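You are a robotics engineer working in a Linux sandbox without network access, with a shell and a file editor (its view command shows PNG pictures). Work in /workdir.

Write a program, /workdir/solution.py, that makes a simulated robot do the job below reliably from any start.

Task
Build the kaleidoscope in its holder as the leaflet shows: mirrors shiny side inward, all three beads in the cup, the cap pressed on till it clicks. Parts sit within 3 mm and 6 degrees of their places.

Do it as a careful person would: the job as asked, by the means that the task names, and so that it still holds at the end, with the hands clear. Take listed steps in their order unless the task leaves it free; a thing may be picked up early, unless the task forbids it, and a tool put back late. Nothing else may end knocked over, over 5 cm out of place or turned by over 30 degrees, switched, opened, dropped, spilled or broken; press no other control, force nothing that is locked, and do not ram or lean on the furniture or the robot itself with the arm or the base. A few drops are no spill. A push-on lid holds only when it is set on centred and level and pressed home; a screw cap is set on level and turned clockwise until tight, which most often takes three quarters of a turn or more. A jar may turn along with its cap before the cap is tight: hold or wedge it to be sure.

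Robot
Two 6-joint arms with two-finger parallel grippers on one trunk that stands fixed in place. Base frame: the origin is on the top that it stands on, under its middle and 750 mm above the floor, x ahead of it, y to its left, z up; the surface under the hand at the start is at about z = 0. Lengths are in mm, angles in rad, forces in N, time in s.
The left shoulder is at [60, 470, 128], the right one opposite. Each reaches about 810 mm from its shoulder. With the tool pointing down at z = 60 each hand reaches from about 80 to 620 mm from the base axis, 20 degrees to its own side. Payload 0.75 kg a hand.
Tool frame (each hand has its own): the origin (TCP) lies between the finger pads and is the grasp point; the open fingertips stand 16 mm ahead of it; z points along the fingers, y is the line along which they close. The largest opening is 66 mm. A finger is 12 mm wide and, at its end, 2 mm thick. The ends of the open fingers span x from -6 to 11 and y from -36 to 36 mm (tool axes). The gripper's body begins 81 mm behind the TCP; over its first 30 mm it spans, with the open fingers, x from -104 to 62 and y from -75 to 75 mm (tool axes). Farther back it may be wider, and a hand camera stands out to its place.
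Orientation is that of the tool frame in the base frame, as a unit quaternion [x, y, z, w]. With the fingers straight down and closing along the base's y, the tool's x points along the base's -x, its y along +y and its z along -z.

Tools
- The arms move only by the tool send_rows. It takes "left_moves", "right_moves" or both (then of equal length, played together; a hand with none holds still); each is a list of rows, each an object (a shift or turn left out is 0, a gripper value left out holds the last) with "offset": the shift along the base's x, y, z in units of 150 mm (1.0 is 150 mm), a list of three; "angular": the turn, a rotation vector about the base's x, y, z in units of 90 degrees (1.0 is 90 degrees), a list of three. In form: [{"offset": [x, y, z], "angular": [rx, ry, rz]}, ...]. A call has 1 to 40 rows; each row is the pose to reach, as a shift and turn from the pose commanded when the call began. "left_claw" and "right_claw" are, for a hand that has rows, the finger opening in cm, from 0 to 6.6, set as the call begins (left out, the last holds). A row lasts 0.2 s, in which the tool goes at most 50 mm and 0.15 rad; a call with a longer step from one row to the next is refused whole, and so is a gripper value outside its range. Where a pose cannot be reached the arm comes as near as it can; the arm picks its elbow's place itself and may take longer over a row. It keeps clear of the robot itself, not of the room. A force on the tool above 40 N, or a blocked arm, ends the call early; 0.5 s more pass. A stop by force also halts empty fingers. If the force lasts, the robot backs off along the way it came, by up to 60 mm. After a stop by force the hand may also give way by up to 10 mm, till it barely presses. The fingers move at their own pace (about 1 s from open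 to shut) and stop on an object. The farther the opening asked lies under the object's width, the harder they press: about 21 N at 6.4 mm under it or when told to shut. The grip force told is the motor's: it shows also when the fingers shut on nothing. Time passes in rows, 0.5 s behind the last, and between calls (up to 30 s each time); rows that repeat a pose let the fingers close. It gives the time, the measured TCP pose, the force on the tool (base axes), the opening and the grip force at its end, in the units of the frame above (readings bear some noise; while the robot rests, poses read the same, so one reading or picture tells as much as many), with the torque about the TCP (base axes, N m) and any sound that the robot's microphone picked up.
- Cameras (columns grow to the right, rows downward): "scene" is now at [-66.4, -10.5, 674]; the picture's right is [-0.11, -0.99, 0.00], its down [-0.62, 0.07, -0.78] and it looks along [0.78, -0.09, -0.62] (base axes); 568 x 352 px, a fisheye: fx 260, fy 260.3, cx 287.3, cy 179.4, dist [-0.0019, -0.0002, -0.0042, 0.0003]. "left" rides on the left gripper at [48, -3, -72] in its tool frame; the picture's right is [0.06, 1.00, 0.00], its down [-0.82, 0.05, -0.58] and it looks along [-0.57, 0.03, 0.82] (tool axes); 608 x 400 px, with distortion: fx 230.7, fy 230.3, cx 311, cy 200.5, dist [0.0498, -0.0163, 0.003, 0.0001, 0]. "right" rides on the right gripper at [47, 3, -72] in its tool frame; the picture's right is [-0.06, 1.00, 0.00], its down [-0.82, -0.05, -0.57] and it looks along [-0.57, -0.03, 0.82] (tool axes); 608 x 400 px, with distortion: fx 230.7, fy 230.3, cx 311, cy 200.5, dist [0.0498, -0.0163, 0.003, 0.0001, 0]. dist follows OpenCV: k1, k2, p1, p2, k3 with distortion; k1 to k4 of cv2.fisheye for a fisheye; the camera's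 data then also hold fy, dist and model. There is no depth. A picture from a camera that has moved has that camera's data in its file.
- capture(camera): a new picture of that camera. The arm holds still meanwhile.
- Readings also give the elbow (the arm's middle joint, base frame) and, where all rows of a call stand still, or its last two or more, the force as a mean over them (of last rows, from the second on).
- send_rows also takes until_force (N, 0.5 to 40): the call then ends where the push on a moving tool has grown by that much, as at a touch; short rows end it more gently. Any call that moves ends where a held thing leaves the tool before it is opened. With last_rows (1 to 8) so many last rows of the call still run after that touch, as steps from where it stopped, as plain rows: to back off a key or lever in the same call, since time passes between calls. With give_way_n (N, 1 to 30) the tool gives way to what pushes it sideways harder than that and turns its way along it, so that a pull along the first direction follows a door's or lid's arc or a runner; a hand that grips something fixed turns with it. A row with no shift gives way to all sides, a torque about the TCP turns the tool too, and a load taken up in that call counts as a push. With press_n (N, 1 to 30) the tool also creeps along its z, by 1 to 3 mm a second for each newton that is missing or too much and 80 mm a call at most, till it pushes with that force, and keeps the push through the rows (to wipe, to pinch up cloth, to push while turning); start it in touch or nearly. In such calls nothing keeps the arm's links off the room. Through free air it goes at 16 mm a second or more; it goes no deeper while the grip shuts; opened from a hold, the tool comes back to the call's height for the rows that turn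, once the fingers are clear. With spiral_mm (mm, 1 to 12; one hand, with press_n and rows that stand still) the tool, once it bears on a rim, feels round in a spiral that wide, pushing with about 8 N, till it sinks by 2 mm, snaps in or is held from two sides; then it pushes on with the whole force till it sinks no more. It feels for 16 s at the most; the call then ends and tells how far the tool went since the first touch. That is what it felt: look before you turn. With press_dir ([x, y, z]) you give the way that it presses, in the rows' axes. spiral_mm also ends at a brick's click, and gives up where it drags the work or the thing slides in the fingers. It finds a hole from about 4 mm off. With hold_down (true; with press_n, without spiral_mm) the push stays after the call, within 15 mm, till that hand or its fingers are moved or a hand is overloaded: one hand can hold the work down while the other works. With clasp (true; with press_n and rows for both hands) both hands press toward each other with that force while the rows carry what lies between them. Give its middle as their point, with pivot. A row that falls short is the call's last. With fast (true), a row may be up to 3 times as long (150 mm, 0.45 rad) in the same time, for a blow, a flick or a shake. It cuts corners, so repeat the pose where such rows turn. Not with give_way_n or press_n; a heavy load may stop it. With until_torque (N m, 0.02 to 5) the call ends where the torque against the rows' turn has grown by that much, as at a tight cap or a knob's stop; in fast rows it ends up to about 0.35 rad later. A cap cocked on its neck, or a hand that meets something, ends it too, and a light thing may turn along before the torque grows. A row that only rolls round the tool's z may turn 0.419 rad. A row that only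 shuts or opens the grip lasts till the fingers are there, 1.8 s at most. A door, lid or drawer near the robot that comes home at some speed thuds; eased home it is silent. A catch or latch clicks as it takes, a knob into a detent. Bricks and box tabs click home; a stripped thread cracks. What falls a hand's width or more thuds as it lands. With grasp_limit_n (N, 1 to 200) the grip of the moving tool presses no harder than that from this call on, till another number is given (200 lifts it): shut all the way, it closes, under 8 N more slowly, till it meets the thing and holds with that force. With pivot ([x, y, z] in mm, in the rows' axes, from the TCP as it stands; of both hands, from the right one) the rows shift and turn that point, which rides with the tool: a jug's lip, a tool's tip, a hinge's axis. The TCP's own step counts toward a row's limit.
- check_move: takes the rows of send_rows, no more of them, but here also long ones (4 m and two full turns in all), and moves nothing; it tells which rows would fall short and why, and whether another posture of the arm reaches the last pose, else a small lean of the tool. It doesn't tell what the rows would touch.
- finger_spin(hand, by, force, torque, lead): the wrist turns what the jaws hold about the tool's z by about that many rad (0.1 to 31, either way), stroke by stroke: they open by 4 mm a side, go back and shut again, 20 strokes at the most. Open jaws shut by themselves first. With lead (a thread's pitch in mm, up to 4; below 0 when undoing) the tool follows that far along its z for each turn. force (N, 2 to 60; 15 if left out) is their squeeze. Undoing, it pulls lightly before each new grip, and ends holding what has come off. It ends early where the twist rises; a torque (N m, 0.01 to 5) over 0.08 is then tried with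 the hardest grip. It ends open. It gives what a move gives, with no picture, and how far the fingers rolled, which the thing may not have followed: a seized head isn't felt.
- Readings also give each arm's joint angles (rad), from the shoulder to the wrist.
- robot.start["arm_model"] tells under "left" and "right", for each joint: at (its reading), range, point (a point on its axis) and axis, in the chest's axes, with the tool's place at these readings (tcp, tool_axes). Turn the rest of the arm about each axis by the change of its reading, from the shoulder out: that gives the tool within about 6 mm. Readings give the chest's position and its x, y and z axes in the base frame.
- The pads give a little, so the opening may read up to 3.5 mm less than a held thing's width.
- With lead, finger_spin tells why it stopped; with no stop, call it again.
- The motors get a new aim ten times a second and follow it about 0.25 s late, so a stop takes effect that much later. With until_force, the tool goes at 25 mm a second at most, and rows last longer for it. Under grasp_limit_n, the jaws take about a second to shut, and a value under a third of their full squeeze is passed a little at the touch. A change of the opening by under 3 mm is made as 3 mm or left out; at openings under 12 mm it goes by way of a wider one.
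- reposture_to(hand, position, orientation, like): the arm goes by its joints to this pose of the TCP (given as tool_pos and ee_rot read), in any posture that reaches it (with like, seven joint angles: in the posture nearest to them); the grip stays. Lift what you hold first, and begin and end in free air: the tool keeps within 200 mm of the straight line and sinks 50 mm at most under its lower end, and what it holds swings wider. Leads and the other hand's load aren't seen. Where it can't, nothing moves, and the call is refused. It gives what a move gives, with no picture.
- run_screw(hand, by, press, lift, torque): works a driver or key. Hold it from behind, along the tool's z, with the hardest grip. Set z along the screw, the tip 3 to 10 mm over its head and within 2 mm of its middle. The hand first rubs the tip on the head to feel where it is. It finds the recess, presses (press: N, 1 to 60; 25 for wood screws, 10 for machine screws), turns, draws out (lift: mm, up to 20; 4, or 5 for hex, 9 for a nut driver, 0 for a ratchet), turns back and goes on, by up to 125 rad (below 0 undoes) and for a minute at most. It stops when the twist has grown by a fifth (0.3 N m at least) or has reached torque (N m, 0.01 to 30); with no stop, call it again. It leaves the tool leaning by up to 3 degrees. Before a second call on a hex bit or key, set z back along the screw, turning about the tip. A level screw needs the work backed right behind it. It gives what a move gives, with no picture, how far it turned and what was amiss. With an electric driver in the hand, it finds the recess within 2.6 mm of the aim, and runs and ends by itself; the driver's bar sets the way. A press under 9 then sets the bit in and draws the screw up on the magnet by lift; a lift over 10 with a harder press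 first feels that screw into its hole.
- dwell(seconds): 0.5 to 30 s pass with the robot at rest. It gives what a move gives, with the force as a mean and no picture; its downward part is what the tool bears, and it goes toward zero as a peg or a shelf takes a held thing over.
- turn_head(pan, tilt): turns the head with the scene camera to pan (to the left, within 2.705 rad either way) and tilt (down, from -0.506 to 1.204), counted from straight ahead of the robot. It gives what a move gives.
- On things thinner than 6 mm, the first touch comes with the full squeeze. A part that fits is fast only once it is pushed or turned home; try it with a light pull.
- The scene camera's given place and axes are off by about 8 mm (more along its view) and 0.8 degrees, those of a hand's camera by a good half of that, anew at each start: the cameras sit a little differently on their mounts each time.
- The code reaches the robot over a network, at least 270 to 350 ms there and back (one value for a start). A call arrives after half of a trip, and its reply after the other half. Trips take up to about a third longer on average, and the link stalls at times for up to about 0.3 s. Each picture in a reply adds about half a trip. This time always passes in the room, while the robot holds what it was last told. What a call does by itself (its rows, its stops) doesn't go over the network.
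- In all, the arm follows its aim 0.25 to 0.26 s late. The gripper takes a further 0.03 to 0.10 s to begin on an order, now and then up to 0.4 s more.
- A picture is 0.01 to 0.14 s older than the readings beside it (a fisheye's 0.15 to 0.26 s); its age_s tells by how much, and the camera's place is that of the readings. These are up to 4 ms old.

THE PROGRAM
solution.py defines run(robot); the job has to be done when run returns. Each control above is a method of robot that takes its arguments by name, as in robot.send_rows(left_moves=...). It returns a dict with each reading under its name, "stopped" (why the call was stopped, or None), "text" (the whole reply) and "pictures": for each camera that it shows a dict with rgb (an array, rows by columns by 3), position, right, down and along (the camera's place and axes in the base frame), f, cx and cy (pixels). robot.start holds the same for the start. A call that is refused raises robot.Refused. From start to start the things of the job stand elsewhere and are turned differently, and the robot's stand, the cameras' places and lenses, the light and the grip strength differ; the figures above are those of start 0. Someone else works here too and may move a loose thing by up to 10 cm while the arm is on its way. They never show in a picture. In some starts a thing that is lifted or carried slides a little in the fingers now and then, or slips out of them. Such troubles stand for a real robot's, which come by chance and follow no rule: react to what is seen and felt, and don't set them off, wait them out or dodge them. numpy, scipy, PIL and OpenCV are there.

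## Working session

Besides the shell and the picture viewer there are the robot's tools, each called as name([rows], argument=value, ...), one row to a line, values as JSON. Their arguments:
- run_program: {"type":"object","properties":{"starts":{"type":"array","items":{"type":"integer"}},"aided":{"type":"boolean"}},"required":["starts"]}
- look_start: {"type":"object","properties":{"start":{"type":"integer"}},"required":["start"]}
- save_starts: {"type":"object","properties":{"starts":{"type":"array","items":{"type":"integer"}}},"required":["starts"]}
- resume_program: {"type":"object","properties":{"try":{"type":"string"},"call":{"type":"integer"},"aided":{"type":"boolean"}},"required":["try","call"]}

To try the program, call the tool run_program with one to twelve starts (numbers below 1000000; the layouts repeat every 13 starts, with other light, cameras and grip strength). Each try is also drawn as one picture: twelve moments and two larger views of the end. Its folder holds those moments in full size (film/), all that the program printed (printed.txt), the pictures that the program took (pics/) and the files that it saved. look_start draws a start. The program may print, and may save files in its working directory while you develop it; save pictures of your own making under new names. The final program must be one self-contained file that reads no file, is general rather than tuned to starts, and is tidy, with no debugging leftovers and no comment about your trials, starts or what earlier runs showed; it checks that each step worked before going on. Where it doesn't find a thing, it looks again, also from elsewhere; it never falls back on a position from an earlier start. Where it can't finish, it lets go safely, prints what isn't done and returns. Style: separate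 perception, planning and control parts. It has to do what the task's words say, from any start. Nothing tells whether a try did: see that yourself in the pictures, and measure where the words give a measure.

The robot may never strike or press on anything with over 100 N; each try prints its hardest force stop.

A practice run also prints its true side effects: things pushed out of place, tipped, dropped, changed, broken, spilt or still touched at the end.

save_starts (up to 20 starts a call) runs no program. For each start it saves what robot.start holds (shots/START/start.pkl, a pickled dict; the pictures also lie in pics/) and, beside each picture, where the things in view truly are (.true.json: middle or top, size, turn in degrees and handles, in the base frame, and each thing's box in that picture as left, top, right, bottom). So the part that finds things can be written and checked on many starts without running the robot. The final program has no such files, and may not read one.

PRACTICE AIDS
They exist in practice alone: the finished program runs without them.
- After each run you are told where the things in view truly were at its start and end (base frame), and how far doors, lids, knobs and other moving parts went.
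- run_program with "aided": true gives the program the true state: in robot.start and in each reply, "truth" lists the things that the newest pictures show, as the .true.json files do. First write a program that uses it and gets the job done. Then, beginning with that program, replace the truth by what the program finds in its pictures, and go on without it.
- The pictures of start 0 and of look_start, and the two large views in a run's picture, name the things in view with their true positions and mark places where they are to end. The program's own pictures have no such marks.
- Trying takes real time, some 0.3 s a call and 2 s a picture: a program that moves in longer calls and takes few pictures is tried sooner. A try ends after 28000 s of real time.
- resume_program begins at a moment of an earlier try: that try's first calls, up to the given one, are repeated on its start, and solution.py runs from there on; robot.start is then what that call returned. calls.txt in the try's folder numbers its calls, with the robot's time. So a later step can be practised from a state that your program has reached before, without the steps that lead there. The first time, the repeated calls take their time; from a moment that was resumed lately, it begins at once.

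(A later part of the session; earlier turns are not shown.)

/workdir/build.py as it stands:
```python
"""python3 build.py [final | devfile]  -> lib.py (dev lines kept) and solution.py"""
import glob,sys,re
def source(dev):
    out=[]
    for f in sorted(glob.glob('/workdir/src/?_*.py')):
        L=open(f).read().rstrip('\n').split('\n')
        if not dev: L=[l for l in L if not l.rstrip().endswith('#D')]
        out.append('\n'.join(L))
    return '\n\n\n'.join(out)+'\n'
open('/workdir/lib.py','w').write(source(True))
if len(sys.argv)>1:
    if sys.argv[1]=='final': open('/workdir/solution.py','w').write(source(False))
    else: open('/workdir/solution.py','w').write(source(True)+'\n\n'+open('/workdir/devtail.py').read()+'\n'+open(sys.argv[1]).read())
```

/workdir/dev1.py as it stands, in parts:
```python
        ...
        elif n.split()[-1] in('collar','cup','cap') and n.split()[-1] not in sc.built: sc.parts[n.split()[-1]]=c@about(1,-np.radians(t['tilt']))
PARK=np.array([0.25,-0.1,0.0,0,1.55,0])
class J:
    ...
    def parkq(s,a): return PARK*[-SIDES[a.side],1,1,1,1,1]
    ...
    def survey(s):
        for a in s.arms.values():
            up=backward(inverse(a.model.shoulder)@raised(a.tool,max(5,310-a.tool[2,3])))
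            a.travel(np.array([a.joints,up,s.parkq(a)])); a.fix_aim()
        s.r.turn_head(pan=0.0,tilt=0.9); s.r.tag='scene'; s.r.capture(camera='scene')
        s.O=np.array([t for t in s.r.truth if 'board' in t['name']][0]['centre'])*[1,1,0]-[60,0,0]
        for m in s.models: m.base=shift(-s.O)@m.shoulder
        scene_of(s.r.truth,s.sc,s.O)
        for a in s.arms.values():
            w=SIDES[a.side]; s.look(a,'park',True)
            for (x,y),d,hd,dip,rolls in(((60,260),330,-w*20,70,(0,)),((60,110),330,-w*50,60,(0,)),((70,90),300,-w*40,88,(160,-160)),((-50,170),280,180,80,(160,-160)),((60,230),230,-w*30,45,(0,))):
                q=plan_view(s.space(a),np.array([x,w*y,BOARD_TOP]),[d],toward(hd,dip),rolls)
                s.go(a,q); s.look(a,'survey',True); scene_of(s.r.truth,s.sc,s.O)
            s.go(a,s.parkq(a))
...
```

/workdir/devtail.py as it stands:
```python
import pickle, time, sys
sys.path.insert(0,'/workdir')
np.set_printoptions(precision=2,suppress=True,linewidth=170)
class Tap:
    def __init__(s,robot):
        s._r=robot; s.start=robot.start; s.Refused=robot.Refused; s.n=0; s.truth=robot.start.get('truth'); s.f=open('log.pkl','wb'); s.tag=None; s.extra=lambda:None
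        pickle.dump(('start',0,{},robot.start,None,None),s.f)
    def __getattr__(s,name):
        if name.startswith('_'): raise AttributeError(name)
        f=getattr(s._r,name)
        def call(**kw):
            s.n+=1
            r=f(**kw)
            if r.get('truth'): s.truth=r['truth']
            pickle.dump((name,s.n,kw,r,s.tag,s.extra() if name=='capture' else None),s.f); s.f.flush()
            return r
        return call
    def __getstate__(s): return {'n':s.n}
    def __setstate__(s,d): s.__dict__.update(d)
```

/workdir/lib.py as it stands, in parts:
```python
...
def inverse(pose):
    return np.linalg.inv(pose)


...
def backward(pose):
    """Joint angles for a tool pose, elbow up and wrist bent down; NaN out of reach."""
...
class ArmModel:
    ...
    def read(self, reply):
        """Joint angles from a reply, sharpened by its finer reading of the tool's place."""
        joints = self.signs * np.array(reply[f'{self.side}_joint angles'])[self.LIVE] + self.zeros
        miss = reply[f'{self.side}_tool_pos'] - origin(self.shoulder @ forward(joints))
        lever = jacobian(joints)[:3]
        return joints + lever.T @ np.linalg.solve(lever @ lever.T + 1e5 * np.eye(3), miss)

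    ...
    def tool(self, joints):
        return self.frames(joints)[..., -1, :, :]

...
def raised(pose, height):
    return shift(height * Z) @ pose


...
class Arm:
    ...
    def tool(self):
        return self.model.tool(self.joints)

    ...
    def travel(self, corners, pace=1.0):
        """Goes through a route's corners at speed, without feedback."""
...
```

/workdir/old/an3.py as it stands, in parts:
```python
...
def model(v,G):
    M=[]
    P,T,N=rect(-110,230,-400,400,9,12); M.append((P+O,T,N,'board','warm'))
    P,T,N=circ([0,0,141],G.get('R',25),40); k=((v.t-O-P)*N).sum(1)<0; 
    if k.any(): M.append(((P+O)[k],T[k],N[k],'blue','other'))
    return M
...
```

run_program(starts=[0], aided=true)

```text
start 0: the program crashed; ended at 5 s after 2 calls; force stops 0; side effects: none; picture: runs/009_start0/film.png
truly, at the start (base frame, mm): mirror strip middle [459.0, -145.0, 67.0], turned 90.0 degrees; mirror strip middle [459.0, -205.0, 67.0], turned 90.0 degrees; mirror strip middle [459.0, -265.0, 67.0], turned 90.0 degrees; grip collar middle [520.0, -96.0, 20.0], turned -171.0 degrees; bead cup middle [380.0, 118.0, 27.0], turned 119.0 degrees; glass bead middle [610.0, 32.0, 17.0], turned 141.0 degrees; glass bead middle [506.0, 178.0, 17.0], turned 41.0 degrees; glass bead middle [600.0, 71.0, 17.0], turned 56.0 degrees; end cap middle [487.0, 328.0, 30.0], turned 35.0 degrees; kaleidoscope leaflet middle [211.0, -97.0, 133.0], turned 84.0 degrees; kaleidoscope tube middle [470.0, 25.0, 75.0], turned 90.0 degrees; kaleidoscope board middle [530.0, 25.0, 22.0], turned 90.0 degrees
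truly, at the end (base frame, mm): mirror strip middle [459.0, -145.0, 67.0], turned 90.0 degrees; mirror strip middle [459.0, -205.0, 67.0], turned 90.0 degrees; mirror strip middle [459.0, -265.0, 67.0], turned 90.0 degrees; grip collar middle [520.0, -96.0, 20.0], turned -171.0 degrees; bead cup middle [380.0, 118.0, 27.0], turned 119.0 degrees; glass bead middle [610.0, 32.0, 17.0], turned 141.0 degrees; glass bead middle [506.0, 178.0, 17.0], turned 41.0 degrees; glass bead middle [600.0, 71.0, 17.0], turned 56.0 degrees; end cap middle [487.0, 328.0, 30.0], turned 35.0 degrees; kaleidoscope leaflet middle [211.0, -97.0, 133.0], turned 84.0 degrees; kaleidoscope tube middle [470.0, 25.0, 75.0], turned 90.0 degrees; kaleidoscope board middle [530.0, 25.0, 22.0], turned 90.0 degrees
  r = _umath_linalg.det(a, signature=signature)
Traceback (most recent call last):
  File "solution.py", line 1277, in run
    j=J(Tap(robot)); j.survey(); fs=list(SLOT_FACINGS)
                     ~~~~~~~~^^
  File "solution.py", line 1231, in survey
    a.travel(np.array([a.joints,up,s.parkq(a)])); a.fix_aim()
    ~~~~~~~~^^^^^^^^^^^^^^^^^^^^^^^^^^^^^^^^^^^^
  File "solution.py", line 1091, in travel
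    steps = to_twist(inverse(tools[:-1]) @ tools[1:])
  File "solution.py", line 87, in to_twist
    turn = Rotation.from_matrix(pose[..., :3, :3].reshape(-1, 3, 3)).as_rotvec()
           ~~~~~~~~~~~~~~~~~~~~^^^^^^^^^^^^^^^^^^^^^^^^^^^^^^^^^^^^^
  File "scipy/spatial/transform/_rotation.pyx", line 1159, in scipy.spatial.transform._rotation.Rotation.from_matrix
numpy.linalg.LinAlgError: SVD did not converge
```

```bash
cd /workdir; wc -l src/*; python3 - <<'EOF'
p='/workdir/dev1.py'; s=open(p).read()
s=s.replace("""            up=backward(inverse(a.model.shoulder)@raised(a.tool,max(5,310-a.tool[2,3])))
            a.travel(np.array([a.joints,up,s.parkq(a)]))""","""            a.travel(np.array([a.joints,s.parkq(a)]))""")
open(p,'w').write(s)
EOF
python3 build.py dev1.py
```

```text
   38 src/a_head.py
  223 src/b_geometry.py
  240 src/c_views.py
  117 src/d_calibration.py
  154 src/f_space.py
  222 src/g_plans.py
  168 src/h_control.py
 1162 total
```

run_program(starts=[0], aided=true)

```text
start 0: the program crashed; ended at 11 s after 6 calls; force stops 0; side effects: none; picture: runs/010_start0/film.png
truly, at the start (base frame, mm): mirror strip middle [459.0, -145.0, 67.0], turned 90.0 degrees; mirror strip middle [459.0, -205.0, 67.0], turned 90.0 degrees; mirror strip middle [459.0, -265.0, 67.0], turned 90.0 degrees; grip collar middle [520.0, -96.0, 20.0], turned -171.0 degrees; bead cup middle [380.0, 118.0, 27.0], turned 119.0 degrees; glass bead middle [610.0, 32.0, 17.0], turned 141.0 degrees; glass bead middle [506.0, 178.0, 17.0], turned 41.0 degrees; glass bead middle [600.0, 71.0, 17.0], turned 56.0 degrees; end cap middle [487.0, 328.0, 30.0], turned 35.0 degrees; kaleidoscope leaflet middle [211.0, -97.0, 133.0], turned 84.0 degrees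; kaleidoscope tube middle [470.0, 25.0, 75.0], turned 90.0 degrees; kaleidoscope board middle [530.0, 25.0, 22.0], turned 90.0 degrees
truly, at the end (base frame, mm): mirror strip middle [459.0, -145.0, 67.0], turned 90.0 degrees; mirror strip middle [459.0, -205.0, 67.0], turned 90.0 degrees; mirror strip middle [459.0, -265.0, 67.0], turned 90.0 degrees; grip collar middle [520.0, -96.0, 20.0], turned -171.0 degrees; bead cup middle [380.0, 118.0, 27.0], turned 119.0 degrees; glass bead middle [610.0, 32.0, 17.0], turned 141.0 degrees; glass bead middle [506.0, 178.0, 17.0], turned 41.0 degrees; glass bead middle [600.0, 71.0, 17.0], turned 56.0 degrees; end cap middle [487.0, 328.0, 30.0], turned 35.0 degrees; kaleidoscope leaflet middle [211.0, -97.0, 133.0], turned 84.0 degrees; kaleidoscope tube middle [470.0, 25.0, 75.0], turned 90.0 degrees
Traceback (most recent call last):
  File "solution.py", line 1276, in run
    j=J(Tap(robot)); j.survey(); fs=list(SLOT_FACINGS)
                     ~~~~~~~~^^
  File "solution.py", line 1232, in survey
    s.O=np.array([t for t in s.r.truth if 'board' in t['name']][0]['centre'])*[1,1,0]-[60,0,0]
                 ~~~~~~~~~~~~~~~~~~~~~~~~~~~~~~~~~~~~~~~~~~~~~~^^^
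IndexError: list index out of range
```

```bash
cd /workdir; ls runs/010_start0/pics; cat > lg.py <<'EOF'
import pickle
def load(run):
    out=[]
    with open(f'/workdir/runs/{run}/log.pkl','rb') as f:
        while True:
            try: out.append(pickle.load(f))
            except EOFError: return out
EOF
python3 -c "
from lg import *
for e in load('010_start0'): print(e[0],e[1],[t['name'] for t in e[3].get('truth',[])], e[3].get('left_tool_pos'),e[3].get('right_tool_pos'))"; cp runs/010_start0/pics/006_scene.png v/a.png
```

```text
000_left.json
000_left.png
000_right.json
000_right.png
000_scene.json
000_scene.png
007_scene.json
007_scene.png
start 0 ['mirror strip', 'mirror strip', 'mirror strip', 'grip collar', 'bead cup', 'glass bead', 'glass bead', 'glass bead', 'end cap', 'kaleidoscope leaflet', 'kaleidoscope tube', 'kaleidoscope board'] [261.5, 125.1, 306.0] [340.5, -89.5, 263.1]
send_rows 1 ['mirror strip', 'mirror strip', 'mirror strip', 'grip collar', 'bead cup', 'glass bead', 'glass bead', 'glass bead', 'end cap', 'kaleidoscope leaflet', 'kaleidoscope tube', 'kaleidoscope board'] [400.6, 382.1, 262.9] [340.7, -88.8, 262.8]
reposture_to 2 ['mirror strip', 'mirror strip', 'mirror strip', 'grip collar', 'bead cup', 'glass bead', 'glass bead', 'glass bead', 'end cap', 'kaleidoscope leaflet', 'kaleidoscope tube', 'kaleidoscope board'] [399.5, 382.7, 262.8] [340.7, -88.8, 262.8]
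send_rows 3 ['mirror strip', 'mirror strip', 'mirror strip', 'grip collar', 'bead cup', 'glass bead', 'glass bead', 'glass bead', 'end cap', 'kaleidoscope leaflet', 'kaleidoscope tube'] [399.4, 382.9, 263.2] [400.1, -382.4, 263.0]
reposture_to 4 ['mirror strip', 'mirror strip', 'mirror strip', 'grip collar', 'bead cup', 'glass bead', 'glass bead', 'glass bead', 'end cap', 'kaleidoscope leaflet', 'kaleidoscope tube'] [399.6, 382.8, 263.6] [399.8, -382.9, 262.5]
turn_head 5 ['mirror strip', 'mirror strip', 'mirror strip', 'grip collar', 'bead cup', 'glass bead', 'glass bead', 'glass bead', 'end cap', 'kaleidoscope leaflet', 'kaleidoscope tube'] [399.4, 383.1, 263.7] [399.9, -382.9, 262.7]
capture 6 ['mirror strip', 'mirror strip', 'mirror strip', 'grip collar', 'bead cup', 'glass bead', 'glass bead', 'glass bead', 'end cap', 'kaleidoscope leaflet', 'kaleidoscope tube'] None Nonecp: cannot stat 'runs/010_start0/pics/006_scene.png': No such file or directory
```

View /workdir/v/a.png

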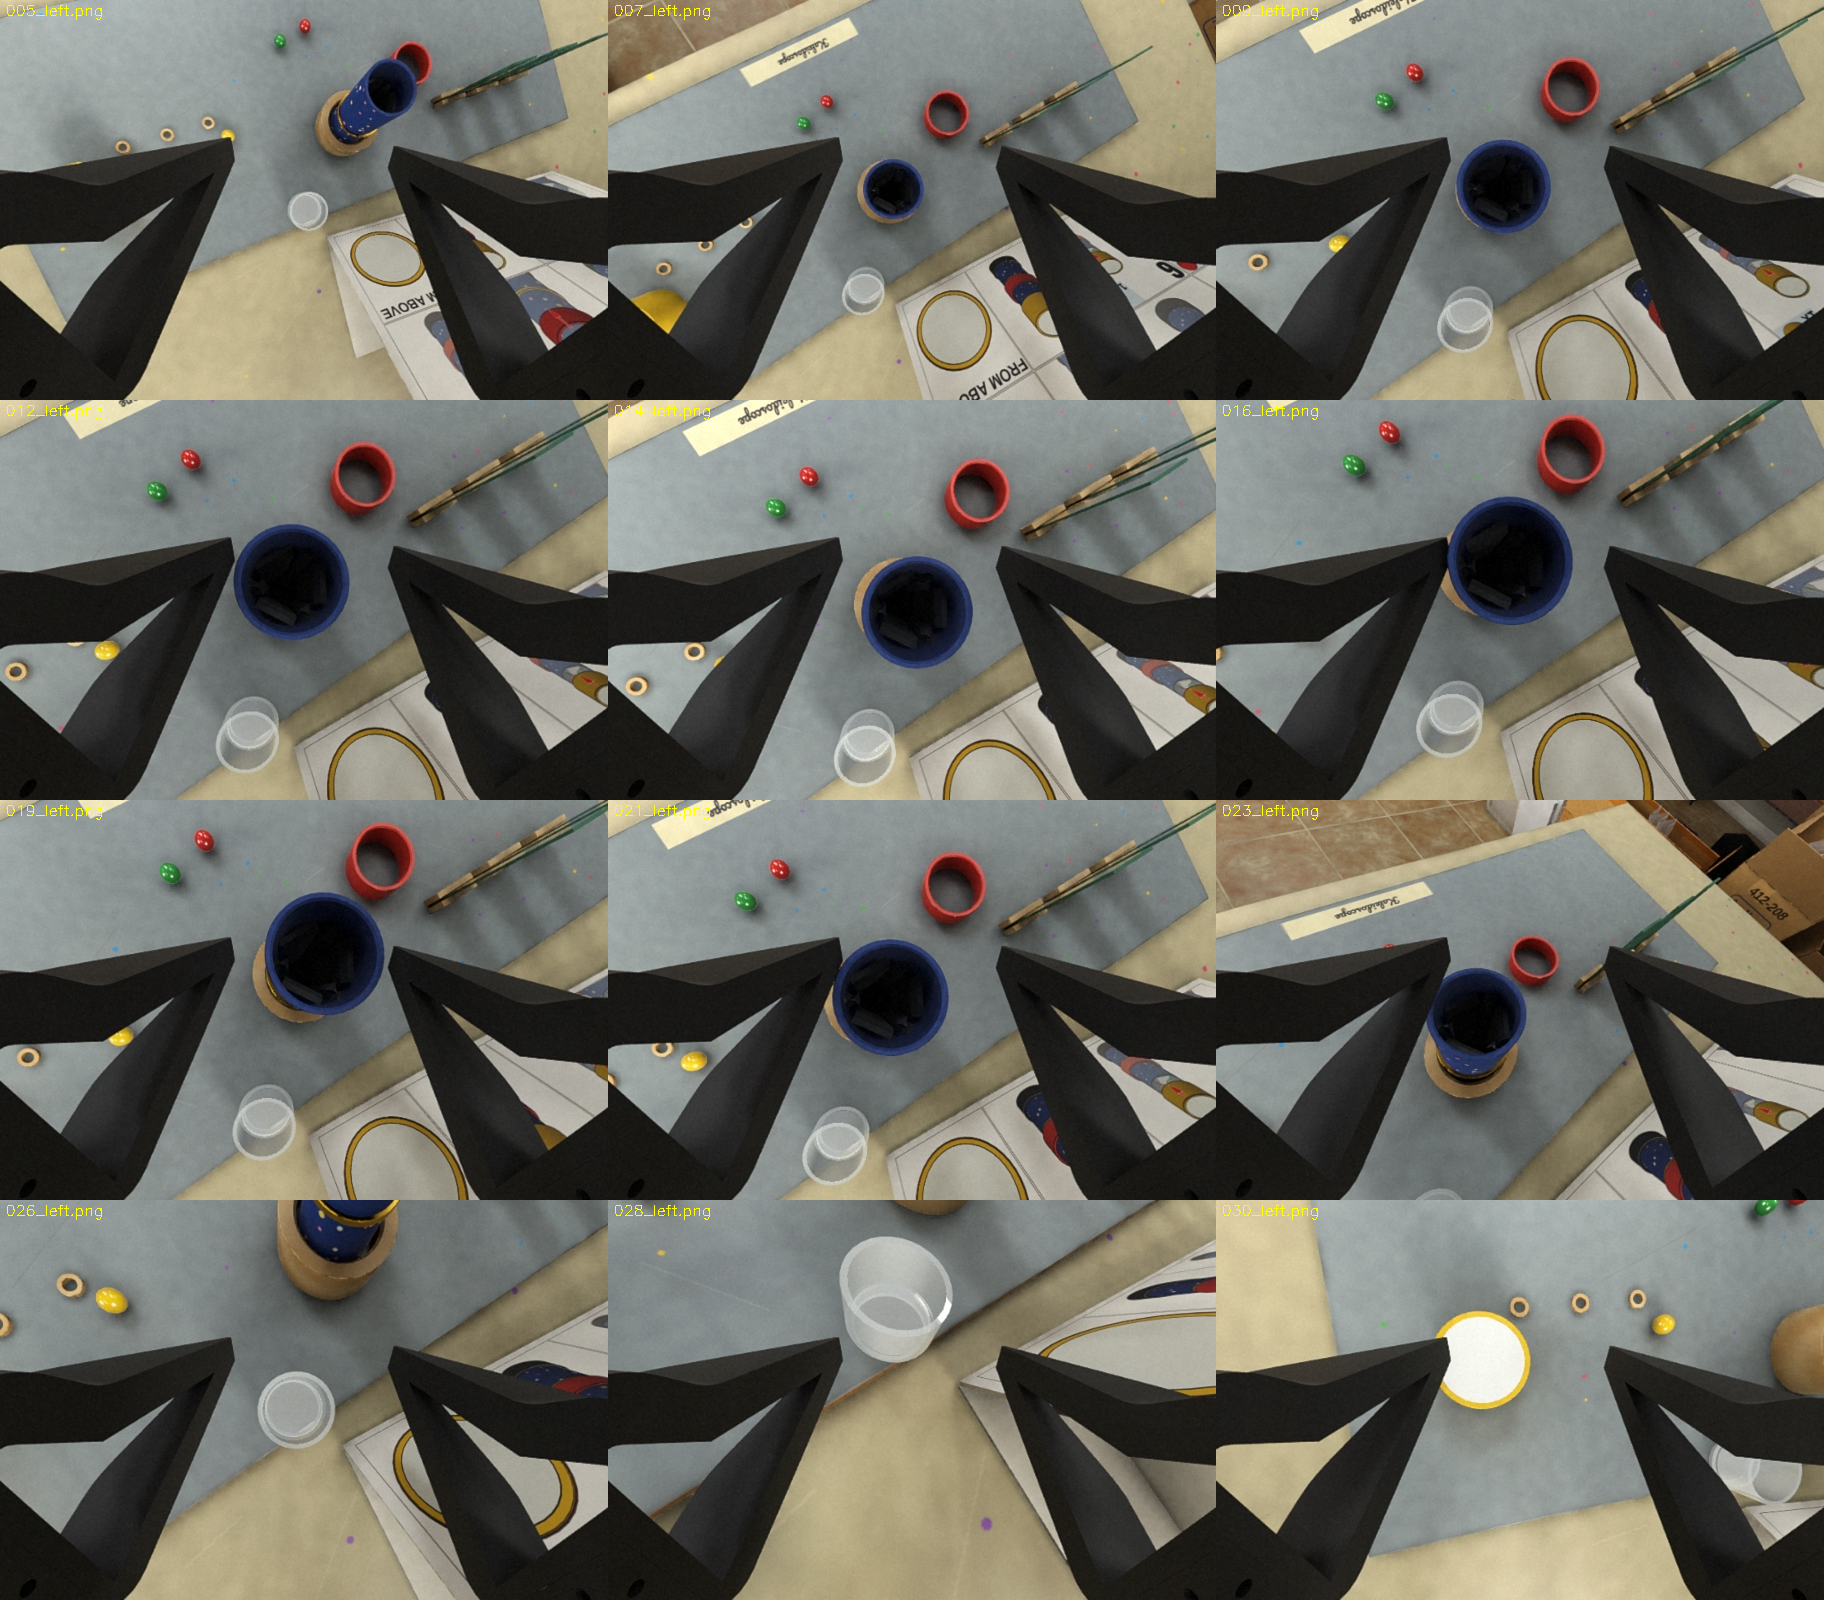

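```bash
cd /workdir; python3 - <<'EOF'
p='/workdir/dev1.py'; s=open(p).read()
s=s.replace("if 'board' in t['name']][0]['centre'])*[1,1,0]-[60,0,0]","if 'tube' in t['name']][0]['centre'])*[1,1,0]").replace("[0.25,-0.1,0.0,0,1.55,0]","[0.25,-0.15,-0.05,0,1.6,0]")
open(p,'w').write(s)
EOF
python3 build.py dev1.py
```

```text
(no output)
```

run_program(starts=[0], aided=true)

```text
start 0: the program crashed; ended at 12 s after 7 calls; force stops 0; side effects: none; picture: runs/011_start0/film.png
truly, at the start (base frame, mm): mirror strip middle [459.0, -145.0, 67.0], turned 90.0 degrees; mirror strip middle [459.0, -205.0, 67.0], turned 90.0 degrees; mirror strip middle [459.0, -265.0, 67.0], turned 90.0 degrees; grip collar middle [520.0, -96.0, 20.0], turned -171.0 degrees; bead cup middle [380.0, 118.0, 27.0], turned 119.0 degrees; glass bead middle [610.0, 32.0, 17.0], turned 141.0 degrees; glass bead middle [506.0, 178.0, 17.0], turned 41.0 degrees; glass bead middle [600.0, 71.0, 17.0], turned 56.0 degrees; end cap middle [487.0, 328.0, 30.0], turned 35.0 degrees; kaleidoscope leaflet middle [211.0, -97.0, 133.0], turned 84.0 degrees; kaleidoscope tube middle [470.0, 25.0, 75.0], turned 90.0 degrees; kaleidoscope board middle [530.0, 25.0, 22.0], turned 90.0 degrees
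truly, at the end (base frame, mm): mirror strip middle [459.0, -145.0, 67.0], turned 90.0 degrees; mirror strip middle [459.0, -205.0, 67.0], turned 90.0 degrees; mirror strip middle [459.0, -265.0, 67.0], turned 90.0 degrees; grip collar middle [520.0, -96.0, 20.0], turned -171.0 degrees; bead cup middle [380.0, 118.0, 27.0], turned 119.0 degrees; glass bead middle [506.0, 178.0, 17.0], turned 41.0 degrees; end cap middle [487.0, 328.0, 30.0], turned 35.0 degrees; kaleidoscope leaflet middle [211.0, -97.0, 133.0], turned 84.0 degrees; kaleidoscope tube middle [470.0, 25.0, 75.0], turned 90.0 degrees
Traceback (most recent call last):
  File "solution.py", line 1276, in run
    j=J(Tap(robot)); j.survey(); fs=list(SLOT_FACINGS)
                     ~~~~~~~~^^
  File "solution.py", line 1236, in survey
    w=SIDES[a.side]; s.look(a,'park',True)
                     ~~~~~~^^^^^^^^^^^^^^^
  File "solution.py", line 1224, in look
    s.r.tag=tag; s.r.extra=lambda:dict(models=pickle.dumps(s.models),load=a.load and tuple(a.load),O=s.O,opening=a.opening); return a.look(fingers)
                                                                                                                                    ~~~~~~^^^^^^^^^
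  File "solution.py", line 1173, in look
    picture = self.robot.capture(camera=self.side)['pictures'][self.side]
              ~~~~~~~~~~~~~~~~~~^^^^^^^^^^^^^^^^^^
  File "solution.py", line 1191, in call
    pickle.dump((name,s.n,kw,r,s.tag,s.extra() if name=='capture' else None),s.f); s.f.flush()
                                     ~~~~~~~^^
  File "solution.py", line 1224, in <lambda>
    s.r.tag=tag; s.r.extra=lambda:dict(models=pickle.dumps(s.models),load=a.load and tuple(a.load),O=s.O,opening=a.opening); return a.look(fingers)
                                              ~~~~~~~~~~~~^^^^^^^^^^
_pickle.PicklingError: Can't pickle <class '<run_path>.ArmModel'>: import of module '<run_path>' failed
```

```bash
cd /workdir; python3 - <<'EOF'
p='/workdir/build.py'; s=open(p).read()
s=s.replace("""write(source(True)+'\\n\\n'+open('/workdir/devtail.py').read()+'\\n'+open(sys.argv[1]).read())""","""write("import sys; sys.path.insert(0,'/workdir')\\nimport lib\\nfrom lib import *\\nfrom devtail import *\\n"+open(sys.argv[1]).read())""")
open(p,'w').write(s)
EOF
sed -i '1s/.*/import pickle, time, sys, numpy as np/' devtail.py
python3 build.py dev1.py; head -5 solution.py
```

```text
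import sys; sys.path.insert(0,'/workdir')
import lib
from lib import *
from devtail import *
import json
```

run_program(starts=[0], aided=true)

```text
start 0: the program ran to its end; ended at 805 s after 504 calls; force stops 0; side effects: none; picture: runs/012_start0/film.png
truly, at the start (base frame, mm): mirror strip middle [459.0, -145.0, 67.0], turned 90.0 degrees; mirror strip middle [459.0, -205.0, 67.0], turned 90.0 degrees; mirror strip middle [459.0, -265.0, 67.0], turned 90.0 degrees; grip collar middle [520.0, -96.0, 20.0], turned -171.0 degrees; bead cup middle [380.0, 118.0, 27.0], turned 119.0 degrees; glass bead middle [610.0, 32.0, 17.0], turned 141.0 degrees; glass bead middle [506.0, 178.0, 17.0], turned 41.0 degrees; glass bead middle [600.0, 71.0, 17.0], turned 56.0 degrees; end cap middle [487.0, 328.0, 30.0], turned 35.0 degrees; kaleidoscope leaflet middle [211.0, -97.0, 133.0], turned 84.0 degrees; kaleidoscope tube middle [470.0, 25.0, 75.0], turned 90.0 degrees; kaleidoscope board middle [530.0, 25.0, 22.0], turned 90.0 degrees
truly, at the end (base frame, mm): grip collar middle [471.0, 25.0, 85.0], turned -180.0 degrees; end cap middle [471.0, 25.0, 153.0], turned -22.0 degrees; kaleidoscope tube middle [471.0, 25.0, 75.0], turned 90.0 degrees; kaleidoscope board middle [530.0, 25.0, 22.0], turned 90.0 degrees; kaleidoscope leaflet middle [211.0, -97.0, 133.0], turned 84.0 degrees
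  46.  17.] 56.0 0
  believed [ -4.27   6.8  200.75]
  go 2 [-2.6 -0.5 -1.9 -0.2  0.4  0.4]
  down True [ 0.48 -0.33 -0.07  0.   -0.01 -0.  ] [ 15.9 -14.9   3.4]
   truth bead cup [  1.   0. 152.] 112.0 0
   truth glass bead [  8.   0. 151.] 100.0 0
   truth glass bead [ -6.   8. 173.] -40.0 2
   truth bead cup [  0.   0. 152.] 112.0 0
   truth glass bead [  7.   0. 151.] 100.0 0
   truth glass bead [ -8.   7. 151.] -48.0 0
[]
PICK green bead left 6.4 call 400
  go 2 [ 0.6 -0.4 -0.3 -0.  -0.2 -0.1]
  go 3 [-0.6  0.6 -2.2 -0.   0.3 -0. ]
    settle 1 [-0.2 -0.   0.4 -0.1  0.3 -0. ]
    settle 0 [ 0.5 -0.7  0.4 -0.3  0.1  0.3]
    settle 0 [ 0.3  0.1  0.2  0.3 -0.1  0. ]
  width 14.0
   truth bead cup [  0.   0. 152.] 112.0 0
   truth glass bead [  7.   0. 151.] 100.0 0
   truth glass bead [ -8.   8. 151.] -48.0 0
   truth glass bead [129.  45.  53.] 55.0 1
  believed [129.34  45.88  51.98]
  go 3 [-1.8 -1.   0.2  0.1 -0.1 -0.1]
    settle 6 [ 0.7  1.  -2.6  0.4  0.3  0.1]
   truth bead cup [  0.   0. 152.] 112.0 0
   truth glass bead [  7.   0. 151.] 100.0 0
   truth glass bead [ -8.   8. 151.] -48.0 0
   truth glass bead [ -6. -10. 205.] 20.0 1
  believed [ -5.76  -9.64 204.56]
  go 2 [-0.8  0.2  2.1  0.4  0.1 -0. ]
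  down True [-0.69 -0.35  1.94  0.   -0.01 -0.  ] [ 16.9 -13.    4.6]
   truth bead cup [  0.  -1. 152.] 112.0 0
   truth glass bead [  6.  -1. 151.] 100.0 0
   truth glass bead [ -9.   7. 151.] -48.0 0
   truth glass bead [ -5.  -9. 171.] 20.0 1
   truth bead cup [ -3.  -1. 152.] 111.0 1
   truth glass bead [  4.  -1. 152.] 99.0 1
   truth glass bead [-12.   6. 151.] -49.0 1
   truth glass bead [-12. -11. 151.] 16.0 76
[]
  go 2 [ 0.4  0.6 -0.3 -0.1 -0.2  0.2]
  go 3 [ 1.2 -1.4 -0.9 -0.3  0.  -0.1]
PICK cap left 6.5 call 450
  go 2 [ 1.1 -0.9 -0.4  0.2  0.  -0.1]
  go 2 [-1.2 -0.8  1.2 -0.1 -0.2 -0.1]
    settle 0 [-1.2 -0.8  1.2 -0.1 -0.2 -0.1]
    settle 1 [ 0.4 -0.2  1.   0.   0.5  0.2]
    settle 0 [-0.7 -0.4 -0.2 -0.1  0.1  0.1]
  width 56.6
   truth end cap [ 18. 302.  65.] 34.0 0
  believed [ 16.4  303.21  64.66]
  go 3 [-0.7 -2.2 -0.3 -0.2  0.  -0.2]
    settle 6 [ 0.2  0.1  0.3 -0.3 -0.5  0.1]
   truth end cap [  1.  -1. 214.] -21.0 0
  believed [ -0.07  -0.17 214.21]
  go 2 [-1.4  0.   3.   0.6  0.2  0. ]
  down True [ 0.06  0.07 -2.56 -0.   -0.    0.  ] [ 7.7 -6.9  3.1]
   truth end cap [  1.  -1. 154.] -21.0 1
   truth end cap [  1.   0. 153.] -22.0 0
[]
  go 2 [-0.4 -0.4 -1.1 -0.1  0.1 -0.2]
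  go 2 [ 1.7 -1.4 -0.9 -0.1  0.   0. ]
```

```bash
cd /workdir; cut -c1-150 runs/012_start0/printed.txt | grep -v "truth glass\|-170\.\|-230\.\|-290\.   *67" | head -190
```

```text
  go 2 [ 0.1 -0.6  0.8  0.1 -0.3 -0.2]
  go 2 [-0.7 -0.9  2.  -0.1 -0.1  0. ]
  go 2 [ 0.9 -0.6 -1.4  0.2 -0.1  0. ]
  go 2 [ 0.3  1.6 -0.7  0.4  0.2  0.2]
  go 2 [-0.8  1.  -0.5  0.1  0.4  0. ]
  go 2 [ 0.9 -0.1 -1.7 -0.1  0.2  0.2]
  go 2 [ 0.5  0.2  0.8 -0.  -0.2  0.1]
  go 2 [-0.8  0.4  2.6  0.1 -0.3  0.3]
  go 2 [-2.1  1.1 -2.   0.   0.5  0.3]
  go 2 [-1.3  1.7  0.5  0.3  0.2  0.3]
  go 2 [-0.7 -2.6 -1.3 -0.5  0.3 -0.2]
  go 2 [ 1.5  0.1 -0.8  0.4  0.1 -0.3]
PICK mirror 0 right 6.7 call 30
  go 2 [-0.1  0.8  2.8  0.5 -0.3  0.1]
    settle 1 [-0.3 -0.8 -1.4 -0.5  0.5 -0.3]
    settle 1 [-0.8 -0.5  0.3  0.2  0.1  0.3]
    settle 1 [0.4 0.  0.5 0.3 0.1 0.2]
  width 29.1
  go 3 [ 0.5 -1.2 -2.6 -0.4  0.3  0.1]
    settle 2 [-0.3  0.1  0.8  0.  -0.2 -0. ]
   truth mirror strip [ -6. -10. 212.] 150.0 1
  believed [ -5.4  -10.15 212.41]
  go 2 [-0.  -1.2 -2.1  0.  -0.1  0.2]
  down True [-0.73 -0.47 -5.89 -0.01  0.01  0.01] [0.8 3.3 4.8]
   truth mirror strip [ -6. -11. 108.] 149.0 1
   truth mirror strip [ -6. -10.  73.] 150.0 0
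[]
  go 2 [ 0.7 -0.5 -0.5  0.3 -0.1 -0.1]
  go 2 [-1.4 -2.3  1.3  0.1  0.2 -0.2]
   truth mirror strip [ -6. -10.  73.] 150.0 0
PICK mirror 1 right 6.5 call 83
  go 2 [ 0.8 -0.4 -1.6 -0.3  0.3  0.1]
  go 2 [-1.4  0.9  1.7 -0.1  0.   0.3]
    settle 1 [ 0.1 -0.5  0.3 -0.2  0.2  0.1]
    settle 0 [ 0.1  0.1  0.   0.4  0.1 -0.1]
    settle 3 [ 1.   0.2 -0.   0.1  0.4  0.1]
  width 1.1
   truth mirror strip [ -6. -10.  73.] 150.0 0
   truth mirror strip [ -11. -231.  102.] 90.0 0
  go 3 [-1.   1.4 -1.5 -0.1  0.2 -0. ]
    settle 1 [-0.5 -0.1 -0.4 -0.1  0.2  0.1]
   truth mirror strip [ -6. -10.  73.] 150.0 0
   truth mirror strip [ -7.   9. 214.] 30.0 0
  believed [ -5.52  10.16 213.44]
  go 2 [-1.8 -0.4  0.6  0.  -0.2 -0.2]
  down True [-1.05 -1.34 -2.3  -0.    0.   -0.  ] [0.4 1.1 4.6]
   truth mirror strip [ -6. -10.  73.] 149.0 0
   truth mirror strip [ -6.  10. 101.] 30.0 0
   truth mirror strip [ -6. -10.  73.] 149.0 0
   truth mirror strip [-6. 10. 73.] 29.0 0
[]
  go 2 [ 1.6 -1.1 -0.5 -0.1  0.1 -0.3]
  go 2 [-1.9 -1.6 -1.5 -0.   0.3 -0.2]
   truth mirror strip [ -6. -10.  73.] 149.0 0
   truth mirror strip [-6. 10. 73.] 29.0 0
PICK mirror 2 right 6.0 call 137
  go 2 [ 0.2  0.2 -1.3 -0.2 -0.   0.2]
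  go 2 [-1.7  0.3 -1.1  0.2  0.5  0.1]
    settle 1 [-0.1  1.2  1.4  0.7  0.2  0.3]
    settle 1 [ 0.4 -0.4  0.9 -0.   0.1 -0.1]
    settle 2 [ 0.3 -0.1 -0.4 -0.1  0.1 -0.1]
  width 1.1
   truth mirror strip [ -6. -10.  73.] 149.0 0
   truth mirror strip [-6. 10. 73.] 29.0 0
   truth mirror strip [ -12. -290.  103.] 90.0 0
  believed [ -10.71 -289.8   102.19]
  go 4 [ 1.2 -0.8 -3.5 -0.3  0.6 -0.3]
    settle 6 [-0.9  0.7 -0.2  0.1 -0.3 -0.5]
   truth mirror strip [ -6. -10.  73.] 149.0 0
   truth mirror strip [-6. 10. 73.] 29.0 0
   truth mirror strip [ 13.  -4. 213.] -90.0 4
  believed [ 12.82  -4.67 213.08]
  go 2 [-1.3  0.1 -2.1  0.1  0.2 -0.2]
  down True [ 3.05 -1.37  3.94  0.01  0.02 -0.02] [3.9 1.7 3.8]
   truth mirror strip [-7. -9. 74.] 151.0 2
   truth mirror strip [-8. 12. 73.] 31.0 2
   truth mirror strip [ 9.  2. 95.] -89.0 2
   truth mirror strip [-8. -9. 74.] 151.0 2
   truth mirror strip [-9. 11. 74.] 31.0 2
   truth mirror strip [ 9.  2. 91.] -89.0 3
[]
  go 2 [ 1.2  0.5 -1.   0.2  0.1 -0.2]
  go 2 [ 2.1  1.4 -1.5  0.2  0.   0.1]
   truth mirror strip [ -5. -10.  73.] 150.0 0
   truth mirror strip [-6. 10. 73.] 31.0 0
   truth mirror strip [12.  0. 73.] -89.0 0
PICK collar right 6.4 call 197
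  go 2 [ 0.4  0.1 -0.9  0.  -0.2  0.1]
  go 2 [-0.5  0.2  0.5  0.1  0.   0.4]
    settle 0 [-0.6  0.2  0.5  0.1  0.   0.4]
    settle 6 [-0.4 -0.1  0.6  0.7 -0.1  0.1]
    settle 0 [ 0.2  0.6  0.9 -0.3 -0.  -0.2]
  width 57.7
  believed [  49.81 -120.37   55.27]
  go 3 [-2.  -0.6 -1.9 -0.2  0.2  0.1]
    settle 6 [ 0.3 -0.4 -1.   0.9 -0.2  0.4]
   truth grip collar [  0.   1. 167.] 179.0 1
  believed [ -0.32   0.65 167.04]
  go 2 [-2.  -0.2  0.6  0.1 -0.1 -0.2]
  down True [-1.66 -2.65 -9.29 -0.01  0.01  0.01] [ 2.6  1.2 10.1]
   truth grip collar [ 2.  3. 85.] 180.0 3
   truth grip collar [ 0.  0. 86.] -180.0 0
[]
PICK cup left 6.4 call 256
  go 2 [ 0.6  0.8  0.5  0.  -0.   0.1]
  go 2 [-2.3 -1.  -0.9  0.2  0.  -0.5]
    settle 1 [0.5 1.  0.  0.2 0.2 0.3]
    settle 0 [ 0.3 -0.4  0.2 -0.2  0.1  0. ]
    settle 0 [-0.1  0.1  0.5  0.1 -0.2 -0.2]
  width 47.6
   truth bead cup [-91.  90.  62.] 118.0 0
  believed [-90.1   92.02  61.58]
  go 3 [ 0.4 -0.6 -1.5  0.   0.1  0. ]
    settle 6 [ 0.4 -0.7  0.5 -0.1 -0.6  0.2]
   truth bead cup [ -1.  -1. 172.] 108.0 0
  believed [ -0.32   0.67 171.96]
  go 2 [-0.7 -0.6  2.3  0.4  0.1 -0.3]
  down True [-0.87 -0.34 -2.   -0.    0.   -0.01] [ 16.9 -11.5   3.3]
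   truth bead cup [  0.  -1. 152.] 109.0 0
   truth bead cup [  1.   0. 152.] 108.0 0
[]
  go 2 [ 1.4  0.2 -1.2 -0.   0.1  0.2]
  go 2 [ 1.5 -1.5 -0.7 -0.  -0.2 -0.2]
PICK red bead left 5.4 call 306
  go 2 [ 1.2  0.1 -0.3  0.2  0.1 -0.1]
  go 2 [-1.6 -0.4 -2.   0.1  0.3 -0.1]
    settle 2 [ 0.5  1.1  0.3  0.1 -0.2  0.3]
    settle 1 [-0.8  0.5 -0.5 -0.2  0.4  0.1]
    settle 1 [-0.  -0.1  0.  -0.4  0.4  0.5]
  width 14.3
   truth bead cup [  0.   1. 152.] 111.0 0
  believed [139.49   9.47  50.83]
  go 3 [-1.9 -0.8 -0.3 -0.  -0.  -0.4]
    settle 6 [-0.3  0.8 -1.7  0.5  0.4  0. ]
   truth bead cup [  0.   1. 152.] 111.0 0
  believed [ 10.2   -0.68 191.2 ]
  go 2 [-1.2 -0.2  1.9  0.3 -0.  -0.3]
  down True [-0.1   0.25 -0.84  0.01  0.    0.  ] [10.7 -9.5  4.1]
   truth bead cup [  0.   1. 152.] 111.0 0
   truth bead cup [  2.   0. 152.] 111.0 1
[]
PICK yellow bead left 6.5 call 354
  go 2 [ 0.7 -1.4 -0.6 -0.   0.2 -0.1]
  go 3 [-1.8 -0.7 -0.3 -0.   0.2 -0.1]
    settle 1 [ 0.3  0.4 -0.6  0.   0.3 -0.1]
    settle 0 [ 0.4  0.8  0.1  0.  -0.1  0.3]
    settle 0 [-0.6 -0.4 -0.5  0.1  0.  -0.1]
  width 14.0
   truth bead cup [  1.   0. 152.] 112.0 0
  believed [ 35.86 152.57  52.  ]
  go 3 [-0.9 -0.5 -2.3  0.2  0.1  0. ]
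    settle 6 [-0.7  1.9  1.2  0.  -0.4 -0.1]
   truth bead cup [  1.   0. 152.] 112.0 0
  believed [ -4.27   6.8  200.75]
  go 2 [-2.6 -0.5 -1.9 -0.2  0.4  0.4]
  down True [ 0.48 -0.33 -0.07  0.   -0.01 -0.  ] [ 15.9 -14.9   3.4]
   truth bead cup [  1.   0. 152.] 112.0 0
   truth bead cup [  0.   0. 152.] 112.0 0
[]
PICK green bead left 6.4 call 400
  go 2 [ 0.6 -0.4 -0.3 -0.  -0.2 -0.1]
  go 3 [-0.6  0.6 -2.2 -0.   0.3 -0. ]
    settle 1 [-0.2 -0.   0.4 -0.1  0.3 -0. ]
    settle 0 [ 0.5 -0.7  0.4 -0.3  0.1  0.3]
    settle 0 [ 0.3  0.1  0.2  0.3 -0.1  0. ]
  width 14.0
   truth bead cup [  0.   0. 152.] 112.0 0
  believed [129.34  45.88  51.98]
  go 3 [-1.8 -1.   0.2  0.1 -0.1 -0.1]
    settle 6 [ 0.7  1.  -2.6  0.4  0.3  0.1]
   truth bead cup [  0.   0. 152.] 112.0 0
  believed [ -5.76  -9.64 204.56]
  go 2 [-0.8  0.2  2.1  0.4  0.1 -0. ]
  down True [-0.69 -0.35  1.94  0.   -0.01 -0.  ] [ 16.9 -13.    4.6]
   truth bead cup [  0.  -1. 152.] 112.0 0
   truth bead cup [ -3.  -1. 152.] 111.0 1
[]
  go 2 [ 0.4  0.6 -0.3 -0.1 -0.2  0.2]
  go 3 [ 1.2 -1.4 -0.9 -0.3  0.  -0.1]
PICK cap left 6.5 call 450
  go 2 [ 1.1 -0.9 -0.4  0.2  0.  -0.1]
  go 2 [-1.2 -0.8  1.2 -0.1 -0.2 -0.1]
    settle 0 [-1.2 -0.8  1.2 -0.1 -0.2 -0.1]
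    settle 1 [ 0.4 -0.2  1.   0.   0.5  0.2]
    settle 0 [-0.7 -0.4 -0.2 -0.1  0.1  0.1]
  width 56.6
   truth end cap [ 18. 302.  65.] 34.0 0
  believed [ 16.4  303.21  64.66]
  go 3 [-0.7 -2.2 -0.3 -0.2  0.  -0.2]
    settle 6 [ 0.2  0.1  0.3 -0.3 -0.5  0.1]
```

View /workdir/runs/012_start0/film.png

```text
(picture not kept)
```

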